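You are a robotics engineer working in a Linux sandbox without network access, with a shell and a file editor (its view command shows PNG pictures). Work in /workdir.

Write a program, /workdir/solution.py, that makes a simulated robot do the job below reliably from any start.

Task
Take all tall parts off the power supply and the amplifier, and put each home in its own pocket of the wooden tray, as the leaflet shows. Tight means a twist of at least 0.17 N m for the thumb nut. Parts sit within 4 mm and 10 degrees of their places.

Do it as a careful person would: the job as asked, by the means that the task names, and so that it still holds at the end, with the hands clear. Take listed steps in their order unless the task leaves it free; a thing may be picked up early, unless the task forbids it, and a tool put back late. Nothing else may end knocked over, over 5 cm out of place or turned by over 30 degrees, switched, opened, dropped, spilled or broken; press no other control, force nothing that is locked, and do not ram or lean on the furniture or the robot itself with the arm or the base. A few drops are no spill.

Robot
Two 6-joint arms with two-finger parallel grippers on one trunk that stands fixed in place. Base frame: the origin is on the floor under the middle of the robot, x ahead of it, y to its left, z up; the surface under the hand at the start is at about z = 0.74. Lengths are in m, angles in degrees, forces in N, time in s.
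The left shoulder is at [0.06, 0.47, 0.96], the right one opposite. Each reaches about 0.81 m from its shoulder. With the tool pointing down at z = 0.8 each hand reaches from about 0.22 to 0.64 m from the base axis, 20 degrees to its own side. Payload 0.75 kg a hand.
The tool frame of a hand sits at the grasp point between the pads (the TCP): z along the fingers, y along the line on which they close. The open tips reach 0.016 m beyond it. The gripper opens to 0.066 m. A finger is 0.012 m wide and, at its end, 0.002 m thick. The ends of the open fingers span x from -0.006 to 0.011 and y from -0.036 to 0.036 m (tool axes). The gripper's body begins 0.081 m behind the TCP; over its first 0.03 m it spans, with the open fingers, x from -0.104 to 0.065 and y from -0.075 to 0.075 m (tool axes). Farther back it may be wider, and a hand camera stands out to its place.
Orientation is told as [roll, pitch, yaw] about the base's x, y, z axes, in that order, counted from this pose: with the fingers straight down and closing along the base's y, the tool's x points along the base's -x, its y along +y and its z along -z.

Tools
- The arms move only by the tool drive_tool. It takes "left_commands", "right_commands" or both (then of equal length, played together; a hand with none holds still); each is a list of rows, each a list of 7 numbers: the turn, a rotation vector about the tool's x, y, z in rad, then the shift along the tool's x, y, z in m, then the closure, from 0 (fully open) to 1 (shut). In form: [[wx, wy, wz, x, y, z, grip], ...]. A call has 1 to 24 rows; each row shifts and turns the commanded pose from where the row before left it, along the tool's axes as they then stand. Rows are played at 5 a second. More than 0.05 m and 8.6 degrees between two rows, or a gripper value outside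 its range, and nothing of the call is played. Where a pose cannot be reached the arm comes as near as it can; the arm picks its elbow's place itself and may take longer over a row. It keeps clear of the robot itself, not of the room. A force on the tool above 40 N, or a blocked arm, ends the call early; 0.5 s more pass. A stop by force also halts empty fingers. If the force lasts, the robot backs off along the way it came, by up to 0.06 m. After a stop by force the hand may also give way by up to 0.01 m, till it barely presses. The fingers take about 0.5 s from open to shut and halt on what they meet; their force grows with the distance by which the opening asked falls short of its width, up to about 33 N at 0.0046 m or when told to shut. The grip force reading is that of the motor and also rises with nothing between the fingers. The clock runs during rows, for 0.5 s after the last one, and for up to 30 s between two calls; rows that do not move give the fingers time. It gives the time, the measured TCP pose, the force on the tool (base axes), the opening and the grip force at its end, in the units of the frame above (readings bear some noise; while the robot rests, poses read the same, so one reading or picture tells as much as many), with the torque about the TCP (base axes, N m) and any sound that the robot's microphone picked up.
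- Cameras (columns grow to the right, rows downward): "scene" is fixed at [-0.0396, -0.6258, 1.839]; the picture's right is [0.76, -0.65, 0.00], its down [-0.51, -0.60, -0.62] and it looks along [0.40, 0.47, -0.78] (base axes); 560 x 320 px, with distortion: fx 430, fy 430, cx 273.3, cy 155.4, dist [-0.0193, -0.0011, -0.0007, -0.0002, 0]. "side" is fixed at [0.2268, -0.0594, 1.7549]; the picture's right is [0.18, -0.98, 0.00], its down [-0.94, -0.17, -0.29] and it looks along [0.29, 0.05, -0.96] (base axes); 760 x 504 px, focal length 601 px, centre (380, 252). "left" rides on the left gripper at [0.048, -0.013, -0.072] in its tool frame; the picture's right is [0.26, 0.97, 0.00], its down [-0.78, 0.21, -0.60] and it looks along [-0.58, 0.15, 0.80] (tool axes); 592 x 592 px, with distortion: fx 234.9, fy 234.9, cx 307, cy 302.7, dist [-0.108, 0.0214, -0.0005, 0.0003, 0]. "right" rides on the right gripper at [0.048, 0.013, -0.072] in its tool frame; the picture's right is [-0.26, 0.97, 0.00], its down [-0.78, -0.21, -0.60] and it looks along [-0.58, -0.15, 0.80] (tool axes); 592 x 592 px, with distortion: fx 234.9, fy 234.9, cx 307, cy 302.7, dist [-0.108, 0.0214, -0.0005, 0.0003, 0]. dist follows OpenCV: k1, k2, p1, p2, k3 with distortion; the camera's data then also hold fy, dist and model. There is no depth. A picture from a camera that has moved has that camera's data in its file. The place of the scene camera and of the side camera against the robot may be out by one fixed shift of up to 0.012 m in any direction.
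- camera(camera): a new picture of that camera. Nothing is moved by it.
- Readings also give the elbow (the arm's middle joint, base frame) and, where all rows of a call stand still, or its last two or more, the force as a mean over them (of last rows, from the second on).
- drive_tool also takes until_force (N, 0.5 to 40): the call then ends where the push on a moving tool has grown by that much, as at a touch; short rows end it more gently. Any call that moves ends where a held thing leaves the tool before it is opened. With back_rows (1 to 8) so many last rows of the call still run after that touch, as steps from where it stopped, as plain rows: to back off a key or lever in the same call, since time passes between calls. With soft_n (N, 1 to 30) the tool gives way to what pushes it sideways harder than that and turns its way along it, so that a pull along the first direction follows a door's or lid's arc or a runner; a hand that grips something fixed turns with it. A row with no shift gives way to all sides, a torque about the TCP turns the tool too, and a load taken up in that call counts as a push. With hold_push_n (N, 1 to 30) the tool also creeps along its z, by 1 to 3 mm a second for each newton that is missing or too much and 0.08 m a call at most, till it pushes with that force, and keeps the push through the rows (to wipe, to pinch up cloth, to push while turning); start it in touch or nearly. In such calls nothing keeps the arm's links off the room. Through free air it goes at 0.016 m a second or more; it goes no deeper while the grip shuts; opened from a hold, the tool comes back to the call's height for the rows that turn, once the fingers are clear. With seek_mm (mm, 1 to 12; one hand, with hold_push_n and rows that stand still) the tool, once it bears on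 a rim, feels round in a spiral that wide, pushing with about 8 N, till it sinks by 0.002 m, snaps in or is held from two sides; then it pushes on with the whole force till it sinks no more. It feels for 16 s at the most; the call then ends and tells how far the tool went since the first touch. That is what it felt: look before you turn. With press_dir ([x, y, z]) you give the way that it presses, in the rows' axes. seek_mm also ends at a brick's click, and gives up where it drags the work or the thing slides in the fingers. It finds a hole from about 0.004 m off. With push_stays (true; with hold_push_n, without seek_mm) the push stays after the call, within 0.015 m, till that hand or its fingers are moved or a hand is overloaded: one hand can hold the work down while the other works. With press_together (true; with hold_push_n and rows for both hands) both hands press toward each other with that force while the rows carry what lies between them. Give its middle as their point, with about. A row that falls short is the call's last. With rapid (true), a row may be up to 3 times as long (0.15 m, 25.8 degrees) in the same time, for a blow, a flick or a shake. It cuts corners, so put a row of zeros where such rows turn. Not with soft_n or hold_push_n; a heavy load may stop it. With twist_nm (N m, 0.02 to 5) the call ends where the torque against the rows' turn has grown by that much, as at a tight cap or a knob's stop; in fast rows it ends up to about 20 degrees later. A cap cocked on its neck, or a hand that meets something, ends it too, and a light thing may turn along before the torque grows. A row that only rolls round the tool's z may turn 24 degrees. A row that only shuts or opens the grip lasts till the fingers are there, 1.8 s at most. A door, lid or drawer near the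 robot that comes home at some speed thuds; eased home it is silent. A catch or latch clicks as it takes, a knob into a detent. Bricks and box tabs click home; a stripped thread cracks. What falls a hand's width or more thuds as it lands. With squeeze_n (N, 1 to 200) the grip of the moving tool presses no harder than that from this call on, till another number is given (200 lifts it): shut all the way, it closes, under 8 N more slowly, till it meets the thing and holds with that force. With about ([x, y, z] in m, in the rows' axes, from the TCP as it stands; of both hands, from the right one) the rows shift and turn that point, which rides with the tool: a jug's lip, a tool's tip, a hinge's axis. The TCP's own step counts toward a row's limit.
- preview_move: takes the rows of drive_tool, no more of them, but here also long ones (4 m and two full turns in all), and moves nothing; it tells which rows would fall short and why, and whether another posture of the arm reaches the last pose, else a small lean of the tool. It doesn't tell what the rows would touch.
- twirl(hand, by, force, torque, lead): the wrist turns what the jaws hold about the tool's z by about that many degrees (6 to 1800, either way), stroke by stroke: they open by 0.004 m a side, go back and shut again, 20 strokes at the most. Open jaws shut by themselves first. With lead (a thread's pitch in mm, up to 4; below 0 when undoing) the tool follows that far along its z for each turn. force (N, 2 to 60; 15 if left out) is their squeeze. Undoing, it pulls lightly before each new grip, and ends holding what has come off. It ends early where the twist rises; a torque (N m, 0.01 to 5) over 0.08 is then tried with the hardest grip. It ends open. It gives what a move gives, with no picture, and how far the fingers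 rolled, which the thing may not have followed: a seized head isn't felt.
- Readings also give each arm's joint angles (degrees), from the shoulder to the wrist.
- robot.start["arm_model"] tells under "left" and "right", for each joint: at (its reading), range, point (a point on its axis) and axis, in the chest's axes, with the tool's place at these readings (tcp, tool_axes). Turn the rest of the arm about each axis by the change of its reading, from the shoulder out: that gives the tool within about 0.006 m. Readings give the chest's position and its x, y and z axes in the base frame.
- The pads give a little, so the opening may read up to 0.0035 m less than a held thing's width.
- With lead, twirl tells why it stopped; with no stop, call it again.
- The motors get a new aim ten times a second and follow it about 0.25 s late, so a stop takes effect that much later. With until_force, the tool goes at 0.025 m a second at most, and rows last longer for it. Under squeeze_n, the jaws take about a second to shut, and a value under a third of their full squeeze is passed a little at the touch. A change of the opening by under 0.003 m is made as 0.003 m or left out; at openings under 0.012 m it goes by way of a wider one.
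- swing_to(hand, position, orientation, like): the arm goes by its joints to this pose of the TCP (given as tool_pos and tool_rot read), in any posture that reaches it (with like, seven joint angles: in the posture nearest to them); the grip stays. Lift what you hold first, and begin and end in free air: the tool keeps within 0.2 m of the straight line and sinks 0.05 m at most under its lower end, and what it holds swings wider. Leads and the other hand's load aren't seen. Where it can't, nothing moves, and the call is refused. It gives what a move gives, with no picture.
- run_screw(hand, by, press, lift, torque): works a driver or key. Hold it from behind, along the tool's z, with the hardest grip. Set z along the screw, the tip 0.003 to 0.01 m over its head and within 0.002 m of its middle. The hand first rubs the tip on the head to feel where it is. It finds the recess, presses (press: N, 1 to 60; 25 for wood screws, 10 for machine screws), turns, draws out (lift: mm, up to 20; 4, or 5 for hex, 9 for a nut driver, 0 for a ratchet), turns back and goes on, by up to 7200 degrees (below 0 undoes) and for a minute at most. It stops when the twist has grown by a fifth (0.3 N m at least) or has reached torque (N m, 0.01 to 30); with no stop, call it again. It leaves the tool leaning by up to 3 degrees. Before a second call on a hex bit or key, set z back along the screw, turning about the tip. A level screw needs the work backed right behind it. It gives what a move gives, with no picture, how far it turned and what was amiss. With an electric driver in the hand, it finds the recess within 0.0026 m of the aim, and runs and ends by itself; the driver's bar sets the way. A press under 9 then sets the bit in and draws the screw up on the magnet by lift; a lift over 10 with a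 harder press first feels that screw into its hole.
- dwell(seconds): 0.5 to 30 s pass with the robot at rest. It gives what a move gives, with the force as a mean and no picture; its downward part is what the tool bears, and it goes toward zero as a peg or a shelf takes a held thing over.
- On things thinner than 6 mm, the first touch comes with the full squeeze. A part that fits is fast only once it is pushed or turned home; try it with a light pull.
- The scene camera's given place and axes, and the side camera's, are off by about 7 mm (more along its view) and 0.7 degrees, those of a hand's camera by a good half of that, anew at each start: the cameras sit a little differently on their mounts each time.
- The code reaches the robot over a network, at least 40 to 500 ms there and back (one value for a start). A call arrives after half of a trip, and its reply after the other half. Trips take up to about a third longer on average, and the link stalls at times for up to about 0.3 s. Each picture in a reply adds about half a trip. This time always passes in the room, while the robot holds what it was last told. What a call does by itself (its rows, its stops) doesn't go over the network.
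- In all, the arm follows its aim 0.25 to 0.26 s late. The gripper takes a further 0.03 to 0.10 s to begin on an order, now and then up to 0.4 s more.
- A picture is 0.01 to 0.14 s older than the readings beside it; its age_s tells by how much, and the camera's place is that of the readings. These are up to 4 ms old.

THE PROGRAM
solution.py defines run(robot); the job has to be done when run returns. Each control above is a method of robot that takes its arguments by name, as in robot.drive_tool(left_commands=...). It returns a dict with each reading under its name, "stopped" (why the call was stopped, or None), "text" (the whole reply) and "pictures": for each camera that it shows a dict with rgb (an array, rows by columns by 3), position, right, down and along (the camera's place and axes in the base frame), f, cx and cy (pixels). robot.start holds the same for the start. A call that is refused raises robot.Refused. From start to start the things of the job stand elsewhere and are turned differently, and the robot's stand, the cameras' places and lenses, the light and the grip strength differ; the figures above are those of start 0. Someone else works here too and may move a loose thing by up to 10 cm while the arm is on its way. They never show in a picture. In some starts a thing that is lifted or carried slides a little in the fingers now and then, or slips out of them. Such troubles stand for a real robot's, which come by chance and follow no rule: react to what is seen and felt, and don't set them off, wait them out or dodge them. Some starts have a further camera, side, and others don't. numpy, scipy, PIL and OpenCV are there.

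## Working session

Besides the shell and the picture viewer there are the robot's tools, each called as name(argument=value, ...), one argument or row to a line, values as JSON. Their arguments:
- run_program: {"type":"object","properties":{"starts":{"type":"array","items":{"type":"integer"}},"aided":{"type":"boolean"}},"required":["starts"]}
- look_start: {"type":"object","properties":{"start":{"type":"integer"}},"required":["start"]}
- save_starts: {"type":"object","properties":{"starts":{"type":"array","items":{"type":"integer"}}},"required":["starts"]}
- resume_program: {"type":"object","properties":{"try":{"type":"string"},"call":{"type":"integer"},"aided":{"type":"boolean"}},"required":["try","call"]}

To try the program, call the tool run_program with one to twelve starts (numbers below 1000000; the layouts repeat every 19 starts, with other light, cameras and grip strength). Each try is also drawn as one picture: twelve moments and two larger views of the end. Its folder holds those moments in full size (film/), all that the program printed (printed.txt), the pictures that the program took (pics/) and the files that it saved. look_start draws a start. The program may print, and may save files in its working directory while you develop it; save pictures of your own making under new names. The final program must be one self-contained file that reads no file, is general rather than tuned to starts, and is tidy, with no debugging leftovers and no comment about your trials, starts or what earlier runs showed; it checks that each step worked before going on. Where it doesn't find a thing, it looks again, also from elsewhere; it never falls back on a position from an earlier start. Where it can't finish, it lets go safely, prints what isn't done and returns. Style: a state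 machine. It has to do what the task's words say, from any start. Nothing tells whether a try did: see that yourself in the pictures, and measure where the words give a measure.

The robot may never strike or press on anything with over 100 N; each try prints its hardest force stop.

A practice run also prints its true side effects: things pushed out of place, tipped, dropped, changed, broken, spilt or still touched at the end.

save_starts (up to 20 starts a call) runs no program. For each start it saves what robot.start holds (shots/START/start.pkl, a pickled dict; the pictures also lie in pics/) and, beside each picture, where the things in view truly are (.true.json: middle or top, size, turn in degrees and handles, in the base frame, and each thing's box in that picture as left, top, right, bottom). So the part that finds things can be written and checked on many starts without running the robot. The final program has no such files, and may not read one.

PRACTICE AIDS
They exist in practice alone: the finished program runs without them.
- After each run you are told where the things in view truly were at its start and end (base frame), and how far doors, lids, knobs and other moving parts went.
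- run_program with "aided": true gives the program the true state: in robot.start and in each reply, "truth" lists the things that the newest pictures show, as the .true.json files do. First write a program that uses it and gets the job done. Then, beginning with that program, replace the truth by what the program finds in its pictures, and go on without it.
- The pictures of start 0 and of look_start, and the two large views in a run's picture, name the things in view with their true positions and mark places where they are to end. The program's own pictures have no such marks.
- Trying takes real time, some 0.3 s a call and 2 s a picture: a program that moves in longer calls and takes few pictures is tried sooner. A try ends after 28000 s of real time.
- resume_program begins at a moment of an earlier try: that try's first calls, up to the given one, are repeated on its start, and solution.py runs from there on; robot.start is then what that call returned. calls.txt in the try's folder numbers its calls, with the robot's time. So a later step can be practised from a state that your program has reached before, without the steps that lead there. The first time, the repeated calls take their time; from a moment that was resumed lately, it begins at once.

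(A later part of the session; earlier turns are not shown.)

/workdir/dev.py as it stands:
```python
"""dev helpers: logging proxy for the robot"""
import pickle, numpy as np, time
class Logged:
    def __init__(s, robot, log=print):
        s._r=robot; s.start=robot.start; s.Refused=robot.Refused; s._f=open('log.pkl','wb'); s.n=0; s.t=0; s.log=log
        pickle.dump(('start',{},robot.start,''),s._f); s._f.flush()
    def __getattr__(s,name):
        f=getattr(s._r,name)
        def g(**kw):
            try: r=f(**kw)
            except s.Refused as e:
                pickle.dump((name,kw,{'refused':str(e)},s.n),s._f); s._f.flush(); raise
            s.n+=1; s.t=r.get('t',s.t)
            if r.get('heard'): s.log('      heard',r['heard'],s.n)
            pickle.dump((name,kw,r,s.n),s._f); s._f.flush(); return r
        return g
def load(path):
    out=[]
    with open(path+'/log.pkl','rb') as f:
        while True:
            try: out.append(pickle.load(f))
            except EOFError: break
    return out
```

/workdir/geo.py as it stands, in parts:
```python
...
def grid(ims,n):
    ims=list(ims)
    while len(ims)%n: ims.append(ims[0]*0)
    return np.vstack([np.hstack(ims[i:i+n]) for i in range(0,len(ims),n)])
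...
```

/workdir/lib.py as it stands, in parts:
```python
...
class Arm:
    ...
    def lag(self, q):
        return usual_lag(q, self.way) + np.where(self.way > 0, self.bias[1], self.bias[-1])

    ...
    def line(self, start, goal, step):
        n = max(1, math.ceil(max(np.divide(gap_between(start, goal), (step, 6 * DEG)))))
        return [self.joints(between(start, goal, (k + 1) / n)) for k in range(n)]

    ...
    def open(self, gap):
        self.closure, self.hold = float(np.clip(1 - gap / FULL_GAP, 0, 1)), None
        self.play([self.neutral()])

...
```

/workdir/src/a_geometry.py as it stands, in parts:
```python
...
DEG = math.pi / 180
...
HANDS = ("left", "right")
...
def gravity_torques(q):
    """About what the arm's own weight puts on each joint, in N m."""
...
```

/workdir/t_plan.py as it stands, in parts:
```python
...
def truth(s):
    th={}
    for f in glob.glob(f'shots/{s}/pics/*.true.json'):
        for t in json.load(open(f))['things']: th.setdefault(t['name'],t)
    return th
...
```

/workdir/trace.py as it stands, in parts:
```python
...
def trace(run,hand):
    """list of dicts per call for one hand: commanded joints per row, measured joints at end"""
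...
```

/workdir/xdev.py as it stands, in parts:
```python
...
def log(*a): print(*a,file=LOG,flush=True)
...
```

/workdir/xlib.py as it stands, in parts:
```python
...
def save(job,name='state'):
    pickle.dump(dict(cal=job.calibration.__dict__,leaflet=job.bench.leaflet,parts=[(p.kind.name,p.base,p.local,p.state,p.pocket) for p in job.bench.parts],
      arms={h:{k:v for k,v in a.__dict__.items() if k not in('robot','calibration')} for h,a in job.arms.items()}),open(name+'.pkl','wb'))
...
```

View /workdir/v/rv.png

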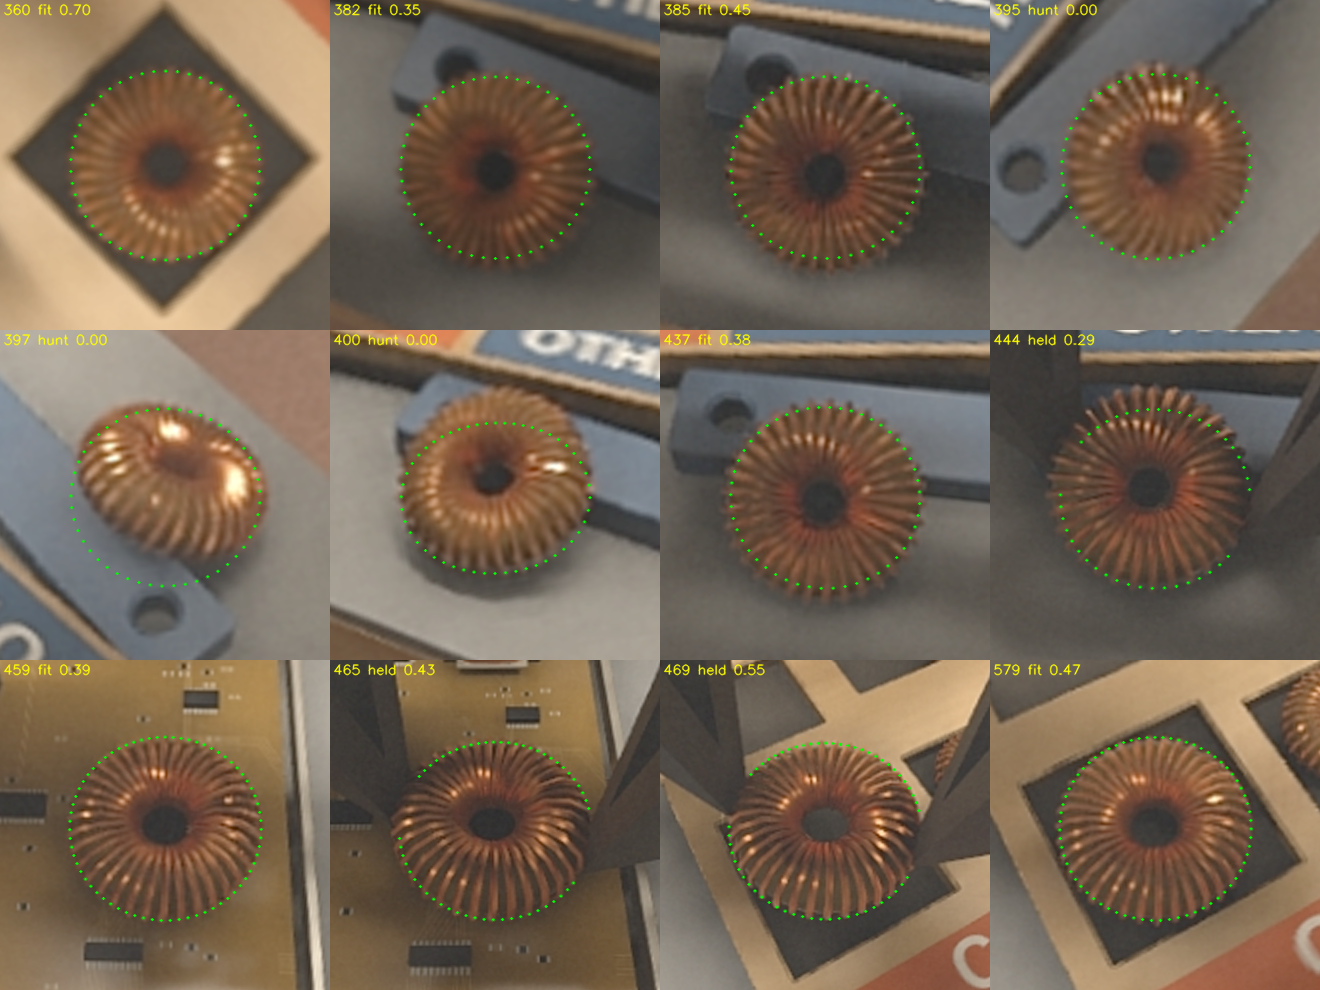

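```bash
cd /workdir && cat > lg.sh <<'EOF'
#!/bin/bash
# condensed log: drops miss/mark lines and the fits inside a hunt
grep -v "miss\|mark" runs/$1/log.txt | awk '{ if ($1=="fit" && $0 ~ /\[[0-9]+, /) { if (!inh) print; inh=1 } else { inh=0; if ($1!="reach"&&$1!="pull"&&$1!="carry"&&$1!="set_down"&&$1!="release"&&$1!="grip") print } }' | cut -c1-130
EOF
chmod +x lg.sh; ./lg.sh 012_start3
```

```text
  survey 0 t 0
    fit cover [16, 18, 20, 22] 0.57 992 | 1.8 -0.1 -1.0 | -0.1 -0.1 4.0
    hunt cover [16, 18, 20, 22] 12s ('0.57', 992, [0.7371, 0.3496, 0.7605], 'tilt 0 yaw 109')
   tray [ 0.482  -0.0177  0.752 ] -84.17
   supply [0.5133 0.3437 0.7466] -89.99
   amplifier [ 0.5129 -0.3466  0.7466] -90.06
   leaflet (array([ 0.697, -0.099,  0.74 ]), 10.2)
CHOOSE 41 t 97
  search 41 t 97
    fit cover [44, 46, 48] 0.07 851 | 3.9 -3.2 -0.0 | 1.5 -4.7 -0.6
    hunt cover [44, 46, 48] 17s ('0.53', 810, [0.7831, 0.3161, 0.7616], 'tilt 1 yaw 110')
CHOOSE 48 t 126
  => nut mounted left lean 0 cost 2.9 [0.479 0.09  0.752]
    fit nut [50] 0.62 76 | 0.2 -0.1 -0.1 | 0.0 0.0 -0.0
  unscrew 50 t 149
    held 129 0.51 51 | -1.1 0.2 0.0 | -0.0 0.3 -0.0
    fit nut [136] 0.64 76 | 0.3 0.1 -0.1 | -0.0 -0.0 -0.0
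CHOOSE 136 t 396
  => nut loose left lean 10 cost 0.2 (-20, -43, 18, 18)
    fit nut [138] 0.72 77 | 0.0 0.1 -0.1 | 0.0 0.0 -0.0
    held 145 0.65 61 | -1.7 0.1 -0.4 | 0.1 0.0 -0.1
    held 149 0.66 57 | -2.0 0.1 0.2 | 0.2 -0.3 -0.1
    held 155 0.64 61 | -1.6 0.1 -0.5 | 0.0 0.3 -0.1
    held 161 0.63 61 | -1.8 0.2 -1.0 | 0.3 -1.1 -0.1
    held 167 0.61 61 | -1.8 0.2 -0.9 | 0.2 -1.1 -0.1
    held 173 0.61 62 | -1.9 0.1 -0.9 | 0.2 -1.2 -0.1
    held 179 0.62 62 | -1.8 0.1 -1.0 | 0.2 -0.8 -0.1
    held 185 0.62 61 | -1.8 0.1 -1.1 | 0.3 -1.1 -0.1
    held 191 0.62 61 | -1.9 0.2 -0.9 | 0.2 -1.2 -0.1
    held 196 0.62 61 | -1.7 0.2 -1.4 | 0.3 -1.1 -0.1
  !! set_down nut 196 the nut doesn't go into its pocket
  recover 196 t 494
    held 199 0.61 60 | -1.8 0.2 -1.2 | 0.4 -1.3 -0.2
    fit nut [208] 0.63 77 | 1.2 -0.3 -0.0 | 0.0 0.1 -0.0
CHOOSE 208 t 514
  => nut mounted left lean 0 cost 3.5 [0.479 0.089 0.752]
    fit nut [210] 0.61 76 | 0.2 0.1 -0.1 | -0.0 0.1 -0.0
  unscrew 210 t 519
    held 297 0.49 52 | -0.7 0.1 -0.6 | 0.0 1.5 -0.0
    fit nut [306] 0.59 76 | 0.4 0.1 -0.0 | 0.0 0.0 -0.0
CHOOSE 306 t 782
  => nut loose left lean 20 cost 0.8 (-20, -6.1, 18, 18)
    fit nut [308] 0.66 80 | 0.2 0.1 -0.0 | -0.0 0.0 0.0
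    held 316 0.64 61 | -1.1 0.2 -0.3 | 0.1 0.4 -0.0
    held 320 0.61 61 | -1.5 0.2 0.5 | 0.2 -0.0 -0.1
    fit nut [329] 0.53 78 | 1.8 -0.4 0.1 | 0.0 0.1 -0.0
CHOOSE 329 t 820
  => brace mounted left lean 0 cost 4.2 [0.373 0.    0.74 ]
    fit brace [331] 0.67 206 | -0.1 -0.2 0.0 | 0.1 -0.0 -0.0
    held 337 0.66 164 | -0.0 0.2 -0.6 | -0.2 0.1 0.2
    held 341 0.71 165 | 0.3 0.4 0.9 | -0.4 -1.8 0.4
    fit brace [350] 0.60 206 | 0.2 1.2 0.1 | -0.0 -0.1 -0.0
CHOOSE 350 t 857
  => brace loose right lean 10 cost 1.4 (39, 8, 21, 123)
    fit brace [353] 0.57 138 | -0.8 1.0 -0.2 | -0.1 0.0 -0.0
    held 358 0.61 113 | 0.7 0.0 1.6 | -0.1 -1.8 0.1
    held 362 0.72 112 | 0.3 0.3 -0.4 | -0.0 0.3 0.1
    fit brace [369] 0.81 138 | 0.6 -0.1 -0.0 | 0.0 -0.1 -0.4
CHOOSE 369 t 895
  => narrow coil mounted right lean 20 cost 2.8 (-84, -26.2, 37.3, 37.3)
    fit narrow coil [371] 0.49 50 | 0.3 0.6 -0.0 | -0.0 -0.0 0.0
    held 376 0.45 40 | 0.5 -0.0 -0.9 | -0.0 -1.6 0.0
      heard pop 377
    held 380 0.54 42 | 0.8 0.2 -1.4 | 0.1 0.7 -0.1
    fit narrow coil [389] 0.45 50 | -0.8 -0.4 -0.0 | 0.0 -0.0 -0.0
CHOOSE 389 t 931
  => narrow coil mounted right lean 0 cost 3.4 [0.372 0.    0.74 ]
    fit narrow coil [391] 0.46 50 | 0.3 -0.4 0.0 | -0.0 -0.0 -0.0
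    held 396 0.46 37 | -1.2 0.3 0.8 | -0.0 2.6 0.0
      heard pop 397
    held 400 0.48 38 | 0.1 0.2 -1.0 | -0.1 -2.6 0.0
    fit narrow coil [408] 0.48 50 | 0.3 0.5 -0.0 | -0.0 0.0 0.0
CHOOSE 408 t 968
  => narrow coil loose left lean 0 cost 0.1 (-132, -26.2, 37.3, 37.3)
    fit narrow coil [411] 0.49 50 | -0.1 -1.1 0.0 | -0.0 -0.0 0.0
    held 418 0.39 39 | -1.6 0.2 -1.9 | -0.1 1.5 0.0
    held 422 0.43 39 | -0.9 0.1 -1.2 | 0.0 1.3 0.0
    fit narrow coil [431] 0.55 50 | 1.4 -2.2 0.2 | -0.0 -0.0 0.0
CHOOSE 431 t 1013
  => wide coil mounted left lean 0 cost 0.0 (-186, -26.3, 49.2, 49.2)
    fit wide coil [433] 0.35 69 | 0.1 0.3 0.1 | -0.0 -0.0 -0.0
    held 440 0.36 55 | -0.6 0.4 1.0 | 0.1 2.0 -0.0
      heard pop 441
    held 444 0.48 55 | -1.1 0.4 0.0 | -0.2 6.3 -0.0
    fit wide coil [452] 0.47 69 | -1.5 -0.3 -0.0 | -0.0 0.0 -0.0
CHOOSE 452 t 1048
  => choke mounted left lean 0 cost 0.0 (-132, 35.6, 33, 27)
    fit choke [454] 0.64 132 | 0.7 -0.0 0.1 | -0.0 0.0 -0.1
    held 461 0.61 100 | -0.8 0.3 -0.2 | 0.1 -0.9 0.3
      heard pop 462
    held 465 0.67 100 | -0.9 0.3 -0.1 | 0.1 -0.7 -0.0
    fit choke [473] 0.63 132 | 1.1 -0.6 0.1 | -0.0 0.0 0.1
CHOOSE 473 t 1082
  => choke mounted left lean 10 cost 0.8 (-84, 35.6, 33, 27)
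    fit choke [475] 0.63 131 | 0.2 0.1 -0.0 | -0.0 -0.4 -0.1
      heard pop 482
    held 483 0.61 101 | -1.9 0.3 -0.3 | 0.1 -1.6 0.2
    held 487 0.67 101 | -1.8 0.3 -0.3 | 0.2 -1.4 0.2
    fit choke [495] 0.69 131 | 1.2 0.1 0.1 | -0.0 -0.2 0.2
CHOOSE 495 t 1120
  => transformer mounted left lean -10 cost 0.2 (-186, 35.5, 44, 37)
    fit transformer [497] 0.48 177 | -0.2 -0.2 -0.1 | -0.1 -0.1 -0.3
    held 504 0.59 136 | -1.2 0.3 -2.3 | 0.0 -7.4 -0.2
      heard pop 505
    held 508 0.54 134 | -2.3 0.2 1.0 | -0.1 -7.4 -0.3
    fit transformer [517] 0.55 177 | 1.0 0.2 -0.0 | -0.1 -0.0 -1.1
CHOOSE 517 t 1158
  => short block mounted right lean 0 cost 0.0 (158, -40, 19, 23)
    fit short block [520] 0.50 84 | 0.5 -0.2 0.0 | -0.0 -0.0 0.1
    held 526 0.60 84 | 0.6 0.3 -3.7 | -0.3 -2.4 0.2
      heard pop 527
    held 530 0.59 82 | 0.1 0.3 -2.0 | 0.1 0.6 0.3
    fit short block [539] 0.55 84 | 0.2 1.1 0.0 | 0.0 0.0 -0.1
CHOOSE 539 t 1198
  => slim capacitor mounted right lean 0 cost 0.0 (196, -14, 16, 16)
    fit slim capacitor [541] 0.59 74 | 0.8 -0.1 0.0 | -0.0 -0.0 -0.0
    held 546 0.58 41 | -1.3 0.1 0.7 | 0.3 -1.5 0.0
      heard pop 547
    held 550 0.69 41 | -1.1 0.2 1.9 | 0.2 -1.2 0.0
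    fit slim capacitor [557] 0.70 74 | 0.8 0.9 0.0 | -0.0 0.0 -0.0
CHOOSE 557 t 1229
  => slim capacitor mounted right lean 0 cost 0.0 (196, 30, 16, 16)
    fit slim capacitor [559] 0.59 74 | 0.4 0.2 0.1 | 0.1 -0.0 -0.0
    held 564 0.59 41 | -1.5 0.2 0.6 | 0.1 -1.4 0.0
      heard pop 565
    held 568 0.63 41 | -1.4 0.1 0.8 | 0.3 -1.0 0.0
    fit slim capacitor [575] 0.69 74 | 0.9 1.5 0.1 | -0.1 0.0 -0.0
CHOOSE 575 t 1257
  => long block mounted right lean 0 cost 0.0 (118, 8, 21, 59)
    fit long block [577] 0.47 157 | 0.1 -0.2 -0.3 | 0.0 -0.0 0.3
    held 582 0.44 157 | -3.0 -0.0 4.6 | -0.4 7.3 0.9
    held 586 0.41 157 | -3.2 0.3 0.9 | 0.2 12.3 0.4
    held 590 0.43 157 | -3.0 0.4 0.7 | 0.2 11.0 0.5
    held 596 0.42 157 | -1.1 0.2 -1.8 | 0.1 16.3 0.1
    held 602 0.43 157 | -3.3 0.2 1.0 | -0.0 12.6 0.2
    held 608 0.44 157 | -2.9 0.4 0.6 | 0.2 10.7 0.4
    held 614 0.43 157 | -0.7 0.4 -2.4 | -0.7 17.1 0.1
    held 619 0.43 157 | -0.6 0.1 5.1 | 0.7 11.0 0.7
    held 623 0.43 157 | -1.0 0.1 5.8 | 0.1 10.8 0.8
    held 629 0.42 157 | 0.5 0.1 4.1 | -0.4 13.8 0.7
  !! set_down long block 629 the long block doesn't go into its pocket
  recover 629 t 1350
    held 632 0.43 157 | -0.6 0.1 5.8 | 0.5 13.3 0.9
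    held 638 0.46 157 | -2.8 0.4 0.4 | 0.9 11.1 0.6
    held 644 0.43 157 | -1.0 0.2 5.7 | 0.1 11.0 0.9
    held 649 0.43 157 | -2.8 0.3 0.4 | 0.5 10.8 0.6
    held 653 0.41 157 | -3.4 0.2 1.0 | 0.0 12.9 0.5
    held 657 0.45 157 | -0.7 0.0 5.4 | 0.8 11.2 0.8
    held 663 0.42 157 | -0.1 0.0 5.2 | 0.5 13.7 0.9
    held 667 0.43 157 | -3.4 0.2 1.0 | 0.1 12.8 0.5
    held 673 0.45 157 | -0.7 0.0 5.9 | 0.1 13.5 1.0
  !! set_down long block 673 the long block doesn't go into its pocket
  recover 673 t 1424
    held 676 0.46 157 | -0.7 0.2 6.1 | -0.4 13.4 1.0
    held 682 0.44 157 | -3.3 0.2 1.0 | -0.1 12.7 0.4
    held 688 0.44 157 | -2.8 0.2 0.5 | 0.1 10.9 0.4
    held 693 0.43 157 | 0.6 0.0 4.0 | -0.3 13.9 0.6
    fit long block [701] 0.44 157 | 1.7 1.6 -0.2 | -0.0 0.0 0.1
CHOOSE 701 t 1469
  => long block mounted right lean 10 cost 0.4 (80, 8, 21, 59)
    fit long block [703] 0.47 157 | -0.1 -0.2 0.1 | 0.1 -0.0 -0.0
    held 709 0.50 157 | -2.3 0.1 2.5 | 0.1 7.3 0.7
      heard pop 710
    held 713 0.49 157 | -2.3 0.1 2.5 | 0.3 7.7 0.9
    fit long block [720] 0.46 157 | -0.1 1.4 -0.2 | -0.1 -0.0 -0.2
CHOOSE 720 t 1502
  => fat capacitor mounted right lean 0 cost 0.0 (158, 3, 25, 25)
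    fit fat capacitor [722] 0.58 119 | 0.9 0.0 0.1 | -0.1 -0.2 0.0
    held 728 0.55 83 | -0.8 0.1 -0.9 | 0.6 -1.0 -0.0
    held 732 0.61 84 | -0.6 0.2 -1.1 | 0.2 -0.9 -0.0
    fit fat capacitor [741] 0.66 120 | 2.6 2.8 0.1 | -0.1 0.1 -0.0
CHOOSE 741 t 1537
  => fat capacitor mounted right lean 0 cost 0.0 (158, 44, 25, 25)
    fit fat capacitor [743] 0.53 119 | 1.0 0.1 0.1 | -0.1 -0.1 0.0
    held 750 0.55 83 | -0.9 0.2 -1.5 | 0.7 -1.2 0.0
      heard pop 751
    held 758 0.62 85 | -0.7 0.3 -1.7 | 0.3 -1.0 0.0
    fit fat capacitor [767] 0.65 119 | 1.8 1.4 0.1 | -0.1 0.2 -0.0
CHOOSE 767 t 1583
  inspect 767 t 1583
  finish 767 t 1583
real 979 cpu 65
```

```bash
cd /workdir && ls runs/012_start3 | head -20; python3 rv.py 012_start3 577 582 586 596 701 703 713 720 520 526 732 741
```

```text
calls.txt
film
film.png
log.pkl
log.txt
pics
printed.txt
rec.pkl
snap
solution.py
```

View /workdir/v/rv.png

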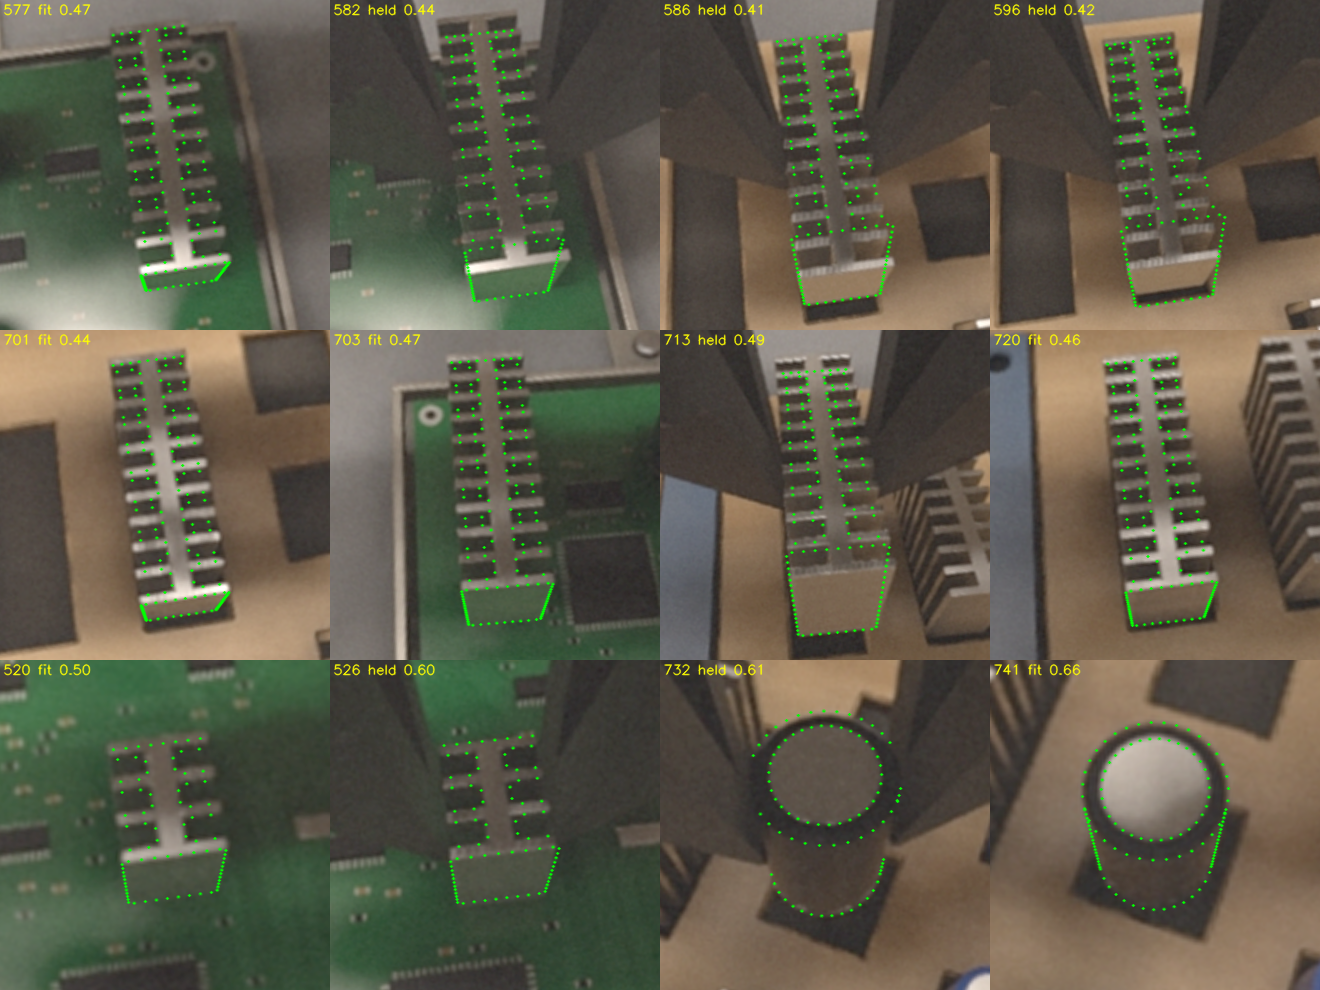

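```bash
cd /workdir && cat trace.py; cat t_plan.py; python3 - <<'EOF'
import json,glob
for s in range(19):
    f=glob.glob(f'shots/{s}/pics/*scene*.true.json') or glob.glob(f'shots/{s}/*scene*.true.json')
    d=json.load(open(f[0]))
    if s==0: print(str(d)[:600])
EOF
```

```text
from lib import *
from dev import load
def trace(run,hand):
    """list of dicts per call for one hand: commanded joints per row, measured joints at end"""
    L=load(run); st=L[0][2]; S=pose(None,(0.06,0.47*SIDE[hand],0.96))
    def rd(r): return pose(Rotation.from_euler('xyz',r[hand+'_tool_rot'],degrees=True).as_matrix()@FINGERS_DOWN,r[hand+'_tool_pos'])
    given=pose(camera_mount(hand)[:3,:3],(inv(rd(st))@View(st['pictures'][hand]).pose)[:3,3])
    C=None; out=[]
    for i,(c,kw,r,tag) in enumerate(L):
        if 'refused' in r: continue
        if c=='swing_to' and kw['hand']==hand:
            C=pose(Rotation.from_euler('xyz',kw['orientation'],degrees=True).as_matrix()@FINGERS_DOWN,kw['position'])
            out.append(dict(i=i,kind='swing',rows=np.array([backward(inv(S)@C)]),q=backward(inv(S)@rd(r)),t=r['t'],r=r,tag=tag))
        elif c=='drive_tool' and hand+'_commands' in kw and C is not None:
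            rows=[]
            for w in kw[hand+'_commands']: C=C@step_of(np.r_[w[3:6],w[:3]]); rows.append(backward(inv(S)@C))
            out.append(dict(i=i,kind='drive',rows=np.array(rows),q=backward(inv(S)@rd(r)),t=r['t'],r=r,tag=tag,kw=kw))
            if r['stopped']: C=None
        elif c=='camera' and kw['camera']==hand and C is not None:
            out.append(dict(i=i,kind='pic',rows=np.array([backward(inv(S)@C)]),q=backward(inv(S)@View(r['pictures'][hand]).pose@inv(given)),t=0,r=r,tag=tag))
        elif c=='dwell' and C is not None:
            out.append(dict(i=i,kind='dwell',rows=np.array([backward(inv(S)@C)]),q=backward(inv(S)@rd(r)),t=r['t'],r=r,tag=tag))
    return out
if __name__=='__main__':
    import sys
    np.set_printoptions(linewidth=200,precision=2,suppress=True,floatmode='fixed')
    T=trace(sys.argv[1],sys.argv[2]); a,b=int(sys.argv[3]),int(sys.argv[4])
    for p,d in list(zip(T,T[1:]))[a:b]:
        print(d['i'],d['kind'][:3],len(d['rows']),'dc',(d['rows'][-1]-p['rows'][-1])[[0,1,2,4]]/DEG,'dq',(d['q']-p['q'])[[0,1,2,4]]/DEG,'e',(d['q']-d['rows'][-1])/DEG)
from lib import *
import json,glob,time,sys
def truth(s):
    th={}
    for f in glob.glob(f'shots/{s}/pics/*.true.json'):
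        for t in json.load(open(f))['things']: th.setdefault(t['name'],t)
    return th
LEAF={0:(.638,.006,-10),1:(.661,.038,-3),2:(.65,-.036,-1),3:(.711,-.034,12),4:(.707,.07,-11),5:(.732,-.071,11),6:(.671,-.073,-10),7:(.674,-.017,11),8:(.654,-.061,8),9:(.684,.046,-18),10:(.691,-.053,-2),11:(.669,.082,-8),12:(.707,-.029,-9),13:(.649,.06,0),14:(.66,-.081,-1),15:(.65,-.01,-7),16:(.699,-.087,10),17:(.69,.093,10),18:(.706,-.028,4)}
def setup(s):
    th=truth(s); cal=Calibration({h:np.array([0.06,0.47*SIDE[h],0.96]) for h in HANDS})
    t=th['pocket tray']; b=th['steel brace']['centre']
    cal.set_landmark('tray',flat_pose(*t['centre'][:2],TRAY_Z,t['yaw']*DEG),.001,.01)
    cal.set_landmark('supply',flat_pose(b[0],b[1]-.038,BOARD_Z,-90*DEG),.001,.01)
    cal.set_landmark('amplifier',flat_pose(b[0],b[1]-.038-.69,BOARD_Z,-90*DEG),.001,.01)
    B=Bench(cal); l=LEAF[s]; B.leaflet=flat_pose(l[0],l[1],TABLE_Z,l[2]*DEG)
    c=th['shield cover']; B.put(B.parts[-1],flat_pose(*c['centre'][:2],c['centre'][2]-.0215,c['yaw']*DEG),'loose')
    return B
def solve(B,part):
    txt=''.join(w[0] for w in part.kind.name.split()) if ' ' in part.kind.name else part.kind.name[:3]
    for _ in range(5):
        leg=Planner(B,part).plan()
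        if not np.isfinite(leg.cost): txt+=' !!!'; B.put(part,B.home(B.free_pockets(part)[0]),'home',B.free_pockets(part)[0]); break
        txt+=' %s%d:%.0f'%(leg.hand[0],round(math.atan2(-leg.grasp[2,0],-leg.grasp[2,2])/DEG),leg.cost)
        B.put(part,leg.goal,'home' if leg.pocket else 'loose',leg.pocket)
        if leg.pocket: break
        if V: txt+='@(%.2f,%.2f,%.0f)'%(*leg.goal[:2,3],(leg.goal[2,3]-TABLE_Z)*1e3)
    return txt
V=len(sys.argv)<4
if __name__=='__main__':
  for s in map(int,sys.argv[1:]):
    B=setup(s); t0=time.time()
    out=[solve(B,part) for part in sorted(B.parts,key=lambda p:list(KINDS).index(p.kind.name))]
    print(s,'%.0fs'%(time.time()-t0),'|'.join(out),flush=True)
{'time_s': 0.0, 'things': [{'name': 'pocket tray', 'centre': [0.513, -0.007, 0.746], 'size': [0.44, 0.16, 0.012], 'yaw': -88.0, 'tilt': 0, 'foot_top_z': [0.74, 0.752], 'box': [212, 134, 343, 228]}, {'name': 'main transformer', 'centre': [0.51, 0.383, 0.764], 'size': [0.041, 0.034, 0.034], 'yaw': -90.0, 'tilt': 0, 'foot_top_z': [0.747, 0.781], 'box': [198, 93, 210, 106]}, {'name': 'little choke', 'centre': [0.578, 0.3, 0.76], 'size': [0.03, 0.024, 0.027], 'yaw': -90.0, 'tilt': 0, 'foot_top_z': [0.747, 0.773], 'box': [228, 98, 236, 108]}, {'name': 'little choke', 'centre': [0.442, 0.3, 0.76], 's
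```

```bash
cd /workdir && python3 - <<'EOF'
from trace import *
np.set_printoptions(linewidth=220,precision=2,suppress=True,floatmode='fixed')
T=trace('runs/012_start1','right')
for p,d in zip(T,T[1:]):
    if 319<=d['tag']<=330 or 339<=d['tag']<=346:
        print(d['tag'],d['kind'][:3],len(d['rows']),'dc',(d['rows'][-1]-p['rows'][-1])[[0,1,2,4]]/DEG,'dq',(d['q']-p['q'])[[0,1,2,4]]/DEG,'e',(d['q']-d['rows'][-1])/DEG, 'g',gravity_torques(d['q'])[1:3])
print(d['q']/DEG)
from t_plan import truth
for s in range(19):
    th=truth(s); c=th['shield cover']; b=th['steel brace']['centre']; t=th['pocket tray']
    print(s,c['centre'],c['yaw'],c['tilt'],'reach %.3f'%math.hypot(c['centre'][0]-.06,c['centre'][1]-.47),'board',b[0],round(b[1]-.038,3),'tray',t['centre'][:2],t['yaw'])
EOF
```

```text
320 dri 19 dc [ 44.20  80.60 -85.20  28.69] dq [ 43.09  79.58 -84.51  28.39] e [-0.39 -0.22  1.02  0.24 -0.09 -0.11] g [8.98 3.25]
321 pic 1 dc [0.00 0.00 0.00 0.00] dq [ 0.15  0.05 -0.09 -0.06] e [-0.24 -0.17  0.93  0.32 -0.15 -0.02] g [8.99 3.25]
322 dri 1 dc [-0.27 -1.68  0.28 -0.07] dq [-0.12 -0.07 -0.08  0.33] e [-0.09  1.44  0.57 -0.01  0.25 -0.27] g [8.99 3.25]
323 dri 6 dc [ 0.43  4.62 -0.41 -2.93] dq [ 0.39  2.71  0.37 -3.75] e [-0.13 -0.48  1.35  0.18 -0.57 -0.32] g [9.04 3.21]
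324 dri 4 dc [-0.57  0.24 -0.20  0.28] dq [-0.24  0.97 -0.71  0.81] e [ 0.20  0.24  0.84  0.02 -0.04 -0.17] g [9.06 3.19]
325 dri 4 dc [ 0.54 -3.49  0.71 -0.00] dq [ 0.10 -1.09  0.46 -0.21] e [-0.23  2.64  0.60  0.06 -0.25 -0.19] g [9.04 3.21]
326 dri 5 dc [ 0.01  3.95 -0.62 -1.01] dq [ 0.10  0.80  0.21 -1.50] e [-0.15 -0.51  1.43  0.07 -0.74 -0.07] g [9.06 3.20]
327 dri 4 dc [-0.51  0.32 -0.18  0.21] dq [-0.29  0.57  0.03 -0.03] e [ 0.07 -0.25  1.64  0.06 -0.98 -0.21] g [9.06 3.18]
328 dri 4 dc [ 0.49 -3.16 -0.19  0.06] dq [ 0.21 -0.37 -0.65  0.37] e [-0.20  2.54  1.19  0.06 -0.67 -0.13] g [9.08 3.21]
329 dri 2 dc [-0.22  1.34  0.32 -0.55] dq [ 0.17 -0.31 -0.62  0.49] e [0.19 0.88 0.25 0.09 0.36 0.03] g [9.09 3.23]
330 dri 14 dc [ 0.00 -7.60 -5.31 10.69] dq [-0.10 -5.83 -4.75 10.24] e [ 0.09  2.66  0.82  0.00 -0.08 -0.12] g [8.99 3.37]
339 dri 20 dc [-12.50  -3.10   9.05  13.20] dq [-12.51  -0.52   8.10  13.01] e [ 0.09  2.54  0.09  0.25 -0.62 -0.49] g [8.13 2.76]
340 pic 1 dc [0.00 0.00 0.00 0.00] dq [ 0.05  0.03  0.03 -0.10] e [ 0.14  2.56  0.12  0.32 -0.72 -0.51] g [8.13 2.76]
341 dri 1 dc [ 0.16  1.21 -0.59 -0.50] dq [-0.06 -0.06 -0.04  0.13] e [-0.08  1.29  0.67 -0.04 -0.09 -0.02] g [8.13 2.76]
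342 dri 5 dc [ 0.16  3.41  0.66 -1.89] dq [ 0.02  2.58  0.12 -1.60] e [-0.22  0.46  0.13  0.02  0.20 -0.59] g [8.18 2.67]
343 dri 6 dc [ 0.02  1.58 -1.11 -1.60] dq [ 0.09  1.84 -1.07 -1.37] e [-0.16  0.73  0.17 -0.03  0.43 -0.47] g [8.25 2.65]
344 dri 4 dc [-0.32 -2.28  0.96 -0.04] dq [-0.05 -0.24  0.87 -0.83] e [ 0.11  2.76  0.08 -0.06 -0.36 -0.48] g [8.22 2.64]
345 dri 4 dc [ 0.31 -0.08  0.04  0.37] dq [ 0.05 -0.01 -0.03  0.43] e [-0.15  2.83  0.02 -0.03 -0.29 -0.44] g [8.22 2.63]
346 dri 2 dc [-0.13  1.15 -0.47 -0.17] dq [-0.02 -0.12  0.14 -0.12] e [-0.04  1.56  0.63 -0.08 -0.25 -0.13] g [8.21 2.64]
[ 10.81 -20.71 132.31  -1.72  55.31  16.47]
0 [0.673, 0.28, 0.761] 110.0 0 reach 0.642 board 0.51 0.345 tray [0.513, -0.007] -88.0
1 [0.573, 0.506, 0.761] 76.0 0 reach 0.514 board 0.51 0.345 tray [0.484, -0.019] -85.0
2 [0.748, 0.243, 0.761] -34.0 0 reach 0.724 board 0.51 0.295 tray [0.482, -0.041] -87.0
3 [0.733, 0.351, 0.761] -71.0 0 reach 0.683 board 0.51 0.345 tray [0.479, -0.017] -84.0
4 [0.387, 0.255, 0.766] 86.0 13 reach 0.391 board 0.51 0.345 tray [0.528, -0.003] -87.0
5 [0.633, 0.405, 0.766] -99.0 12 reach 0.577 board 0.51 0.345 tray [0.484, -0.018] 94.0
6 [0.492, 0.465, 0.761] 28.0 0 reach 0.432 board 0.51 0.345 tray [0.551, 0.021] -89.0
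7 [0.628, 0.381, 0.767] -45.0 10 reach 0.575 board 0.51 0.345 tray [0.505, -0.012] -90.0
8 [0.444, 0.446, 0.767] -158.0 11 reach 0.385 board 0.51 0.345 tray [0.508, -0.016] -91.0
9 [0.477, 0.458, 0.761] 109.0 0 reach 0.417 board 0.51 0.295 tray [0.502, -0.038] 82.0
10 [0.682, 0.242, 0.761] 3.0 0 reach 0.662 board 0.51 0.345 tray [0.504, -0.01] 77.0
11 [0.391, 0.425, 0.766] -95.0 13 reach 0.334 board 0.51 0.345 tray [0.474, -0.013] -90.0
12 [0.636, 0.404, 0.766] 168.0 10 reach 0.580 board 0.51 0.345 tray [0.511, -0.011] -82.0
13 [0.38, 0.259, 0.761] 178.0 0 reach 0.383 board 0.51 0.345 tray [0.516, -0.011] -92.0
14 [0.668, 0.174, 0.761] -89.0 0 reach 0.676 board 0.46 0.295 tray [0.479, -0.053] -96.0
15 [0.401, 0.386, 0.767] -16.0 9 reach 0.351 board 0.51 0.295 tray [0.476, -0.069] 94.0
16 [0.38, 0.349, 0.766] 23.0 11 reach 0.342 board 0.51 0.345 tray [0.489, 0.006] -84.0
17 [0.476, 0.522, 0.761] -64.0 0 reach 0.419 board 0.51 0.345 tray [0.52, 0.008] 90.0
18 [0.672, 0.325, 0.761] -140.0 0 reach 0.629 board 0.46 0.345 tray [0.441, -0.016] 88.0
```

```bash
cd /workdir && python3 rv.py 012_start1 raw 318 321 333; python3 - <<'EOF'
from dev import load
import numpy as np
L=load('runs/012_start1')
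for c,kw,r,n in L[1:]:
    if 320<=n<=330 and c!='camera': print(n,c,r['right_tool_pos'],r['right_tool_rot'],'F',r['right_ft_force'],r['right_torque'],r['right_finger_gap'],r['right_grip_force'])
EOF
```

```text
320 drive_tool [0.3768, -0.0311, 0.7979] [1.0, 10.0, 85.5] F [-13.6, -17.6, 1.6] [0.21, -0.13, -0.01] 0.0659 0.1
322 drive_tool [0.3767, -0.0311, 0.799] [1.0, 10.1, 85.6] F [-2.5, -4.3, -2.3] [0.07, -0.07, 0.03] 0.027 0.1
323 drive_tool [0.3746, -0.0262, 0.7696] [0.8, 9.4, 85.6] F [2.9, 3.9, 4.3] [-0.27, 0.08, 0.05] 0.027 0.1
324 drive_tool [0.3761, -0.0302, 0.7641] [1.0, 10.5, 85.3] F [-12.2, -17.5, 3.2] [0.24, -0.08, -0.02] 0.027 0.0
325 drive_tool [0.3754, -0.0273, 0.7722] [0.9, 9.6, 85.3] F [14.4, 20.4, -5.1] [-0.17, 0.01, 0.03] 0.027 0.1
326 drive_tool [0.3763, -0.0261, 0.763] [0.4, 9.3, 85.4] F [3.7, 3.2, 3.9] [-0.19, 0.21, -0.08] 0.027 0.0
327 drive_tool [0.3774, -0.0294, 0.7574] [0.7, 9.8, 85.3] F [-11.0, -13.7, 3.5] [0.2, -0.18, 0.08] 0.027 0.1
328 drive_tool [0.3768, -0.0249, 0.7639] [0.6, 9.1, 85.3] F [5.9, 8.5, -5.8] [0.08, -0.13, 0.05] 0.027 0.1
329 drive_tool [0.3767, -0.0218, 0.7699] [0.4, 8.7, 85.3] F [-5.1, -6.0, 2.1] [-0.22, 0.18, -0.06] 0.0 21.6
330 drive_tool [0.3787, -0.0215, 0.8527] [0.2, 8.5, 85.7] F [9.3, 13.7, -2.2] [-0.24, 0.07, -0.04] 0.0 21.8
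```

View /workdir/v/rv.png

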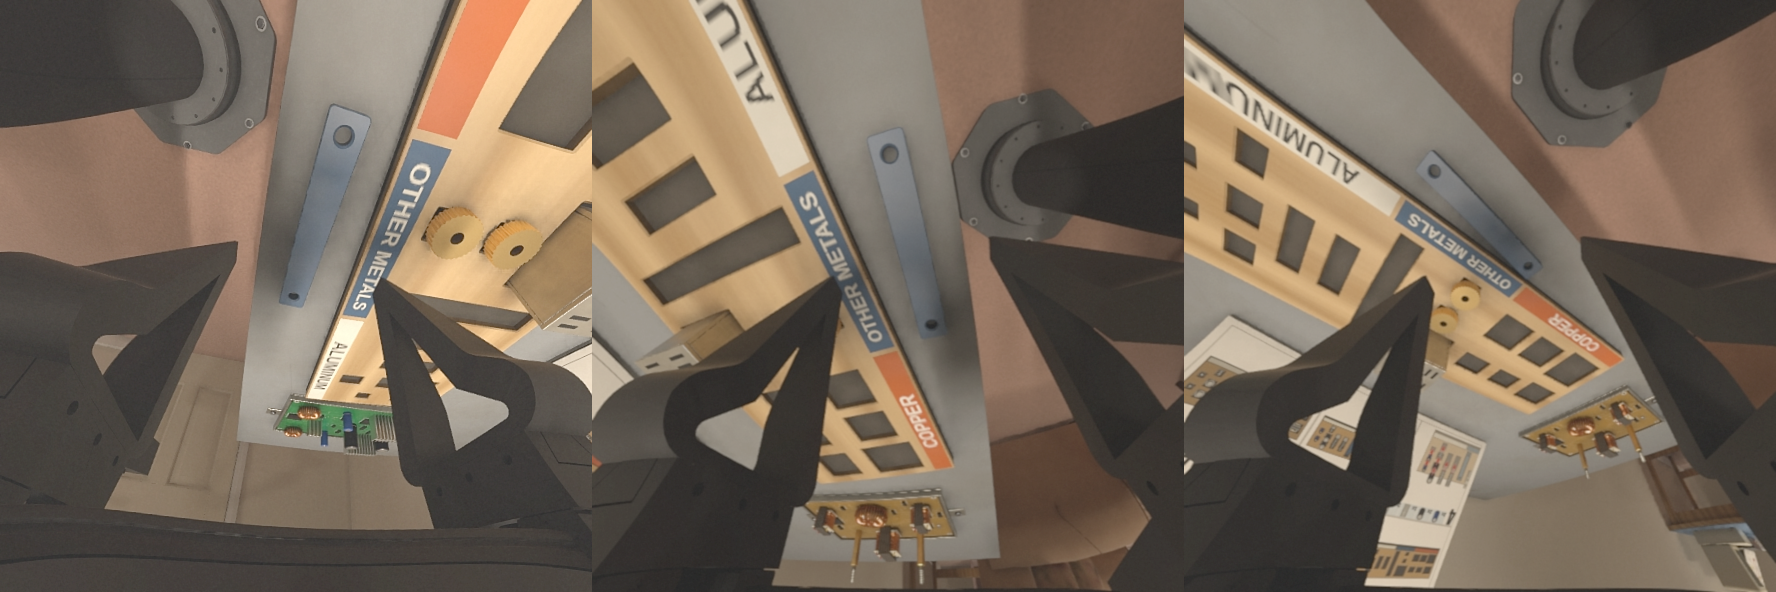

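```bash
cd /workdir && cat > t_lag.py <<'EOF'
from trace import *
import pickle,sys,re
D=[]
for run in sys.argv[1:]:
    txt=open(f'runs/{run}/log.txt').read()
    marks=[(int(m[2]),m[1].lower()) for m in re.finditer(r'^\s*(survey|CHOOSE|search|reach|unscrew|grip|pull|carry|set_down|release|recover|finish|inspect) (\d+) t',txt,re.M)]
    for h in HANDS:
        T=trace('runs/'+run,h)
        for p,d in zip(T,T[1:]):
            st=[s for n,s in marks if n<d['tag']][-1]
            rows=np.r_[p['rows'][-1:],d['rows']]; dr=np.diff(rows,axis=0)
            last=np.array([next((x for x in dr[::-1,j] if abs(x)>0.01*DEG),0) for j in range(6)])
            D.append(dict(run=run,h=h,n=d['tag'],kind=d['kind'],st=st,q=d['q'],q0=p['q'],c=rows[-1],c0=rows[0],last=last,rows=rows,g=gravity_torques(d['q'])))
pickle.dump(D,open('lag.pkl','wb'))
EOF
python3 t_lag.py 012_start1 012_start3 && python3 -c "import matplotlib; print(matplotlib.__version__)"; cat > plot.py <<'EOF'
import numpy as np, cv2
def scatter(x,y,c,title,w=440,h=300,xl=None,yl=None):
    im=np.full((h,w,3),255,np.uint8); xl=xl or (np.min(x),np.max(x)); yl=yl or (np.min(y),np.max(y))
    X=lambda v:(35+(v-xl[0])/(xl[1]-xl[0]+1e-9)*(w-45)); Y=lambda v:(h-20-(v-yl[0])/(yl[1]-yl[0]+1e-9)*(h-40))
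    for v in np.linspace(*xl,6): cv2.line(im,(int(X(v)),20),(int(X(v)),h-20),(225,225,225)); cv2.putText(im,'%.3g'%v,(int(X(v))-14,h-5),0,.35,(0,0,0),1,cv2.LINE_AA)
    for v in np.linspace(*yl,7): cv2.line(im,(35,int(Y(v))),(w-10,int(Y(v))),(225,225,225)); cv2.putText(im,'%.2g'%v,(1,int(Y(v))+4),0,.35,(0,0,0),1,cv2.LINE_AA)
    cols=[(220,0,0),(0,0,220),(0,160,0),(230,140,0),(150,0,170),(0,170,170),(90,90,90),(0,0,0)]
    for a,b,k in zip(x,y,np.broadcast_to(c,len(x))): cv2.circle(im,(int(X(a)),int(np.clip(Y(b),2,h-2))),2,cols[int(k)%8],-1,cv2.LINE_AA)
    cv2.putText(im,title,(40,13),0,.42,(0,0,0),1,cv2.LINE_AA); return im
EOF
python3 - <<'EOF'
import pickle,numpy as np,geo
from plot import scatter
DEG=np.pi/180
D=[d for d in pickle.load(open('/workdir/lag.pkl','rb')) if d['kind']=='drive' and d['st'] in('survey','search','reach','carry','grip','finish') and len(d['rows'])>3]
q=np.array([d['q'] for d in D])/DEG; e=q-np.array([d['c'] for d in D])/DEG; last=np.array([d['last'] for d in D]); g=np.array([d['g'] for d in D]); dq=q-np.array([d['q0'] for d in D])/DEG
ims=[]
for j,yl in((1,(-1,3.5)),(2,(-1,2)),(4,(-1.5,1.5))):
    ok=(np.abs(dq[:,j])>.15)&(last[:,j]!=0); c=(last[:,j]>0)+2*(np.array([d['h']=='right' for d in D]))
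    ims+= [scatter(q[ok,2],e[ok,j],c[ok],'e%d vs elbow angle (red L-, blue L+, green R-, orange R+)'%j,yl=yl),scatter(g[ok,j],e[ok,j],c[ok],'e%d vs gravity'%j,yl=yl),scatter(np.clip(last[ok,j]/DEG,-4,4),e[ok,j],c[ok],'e%d vs last step'%j,yl=yl)]
geo.save('lag',geo.grid(ims,3))
EOF
```

```text
Traceback (most recent call last):
  File "<string>", line 1, in <module>
    import matplotlib; print(matplotlib.__version__)
    ^^^^^^^^^^^^^^^^^
ModuleNotFoundError: No module named 'matplotlib'
```

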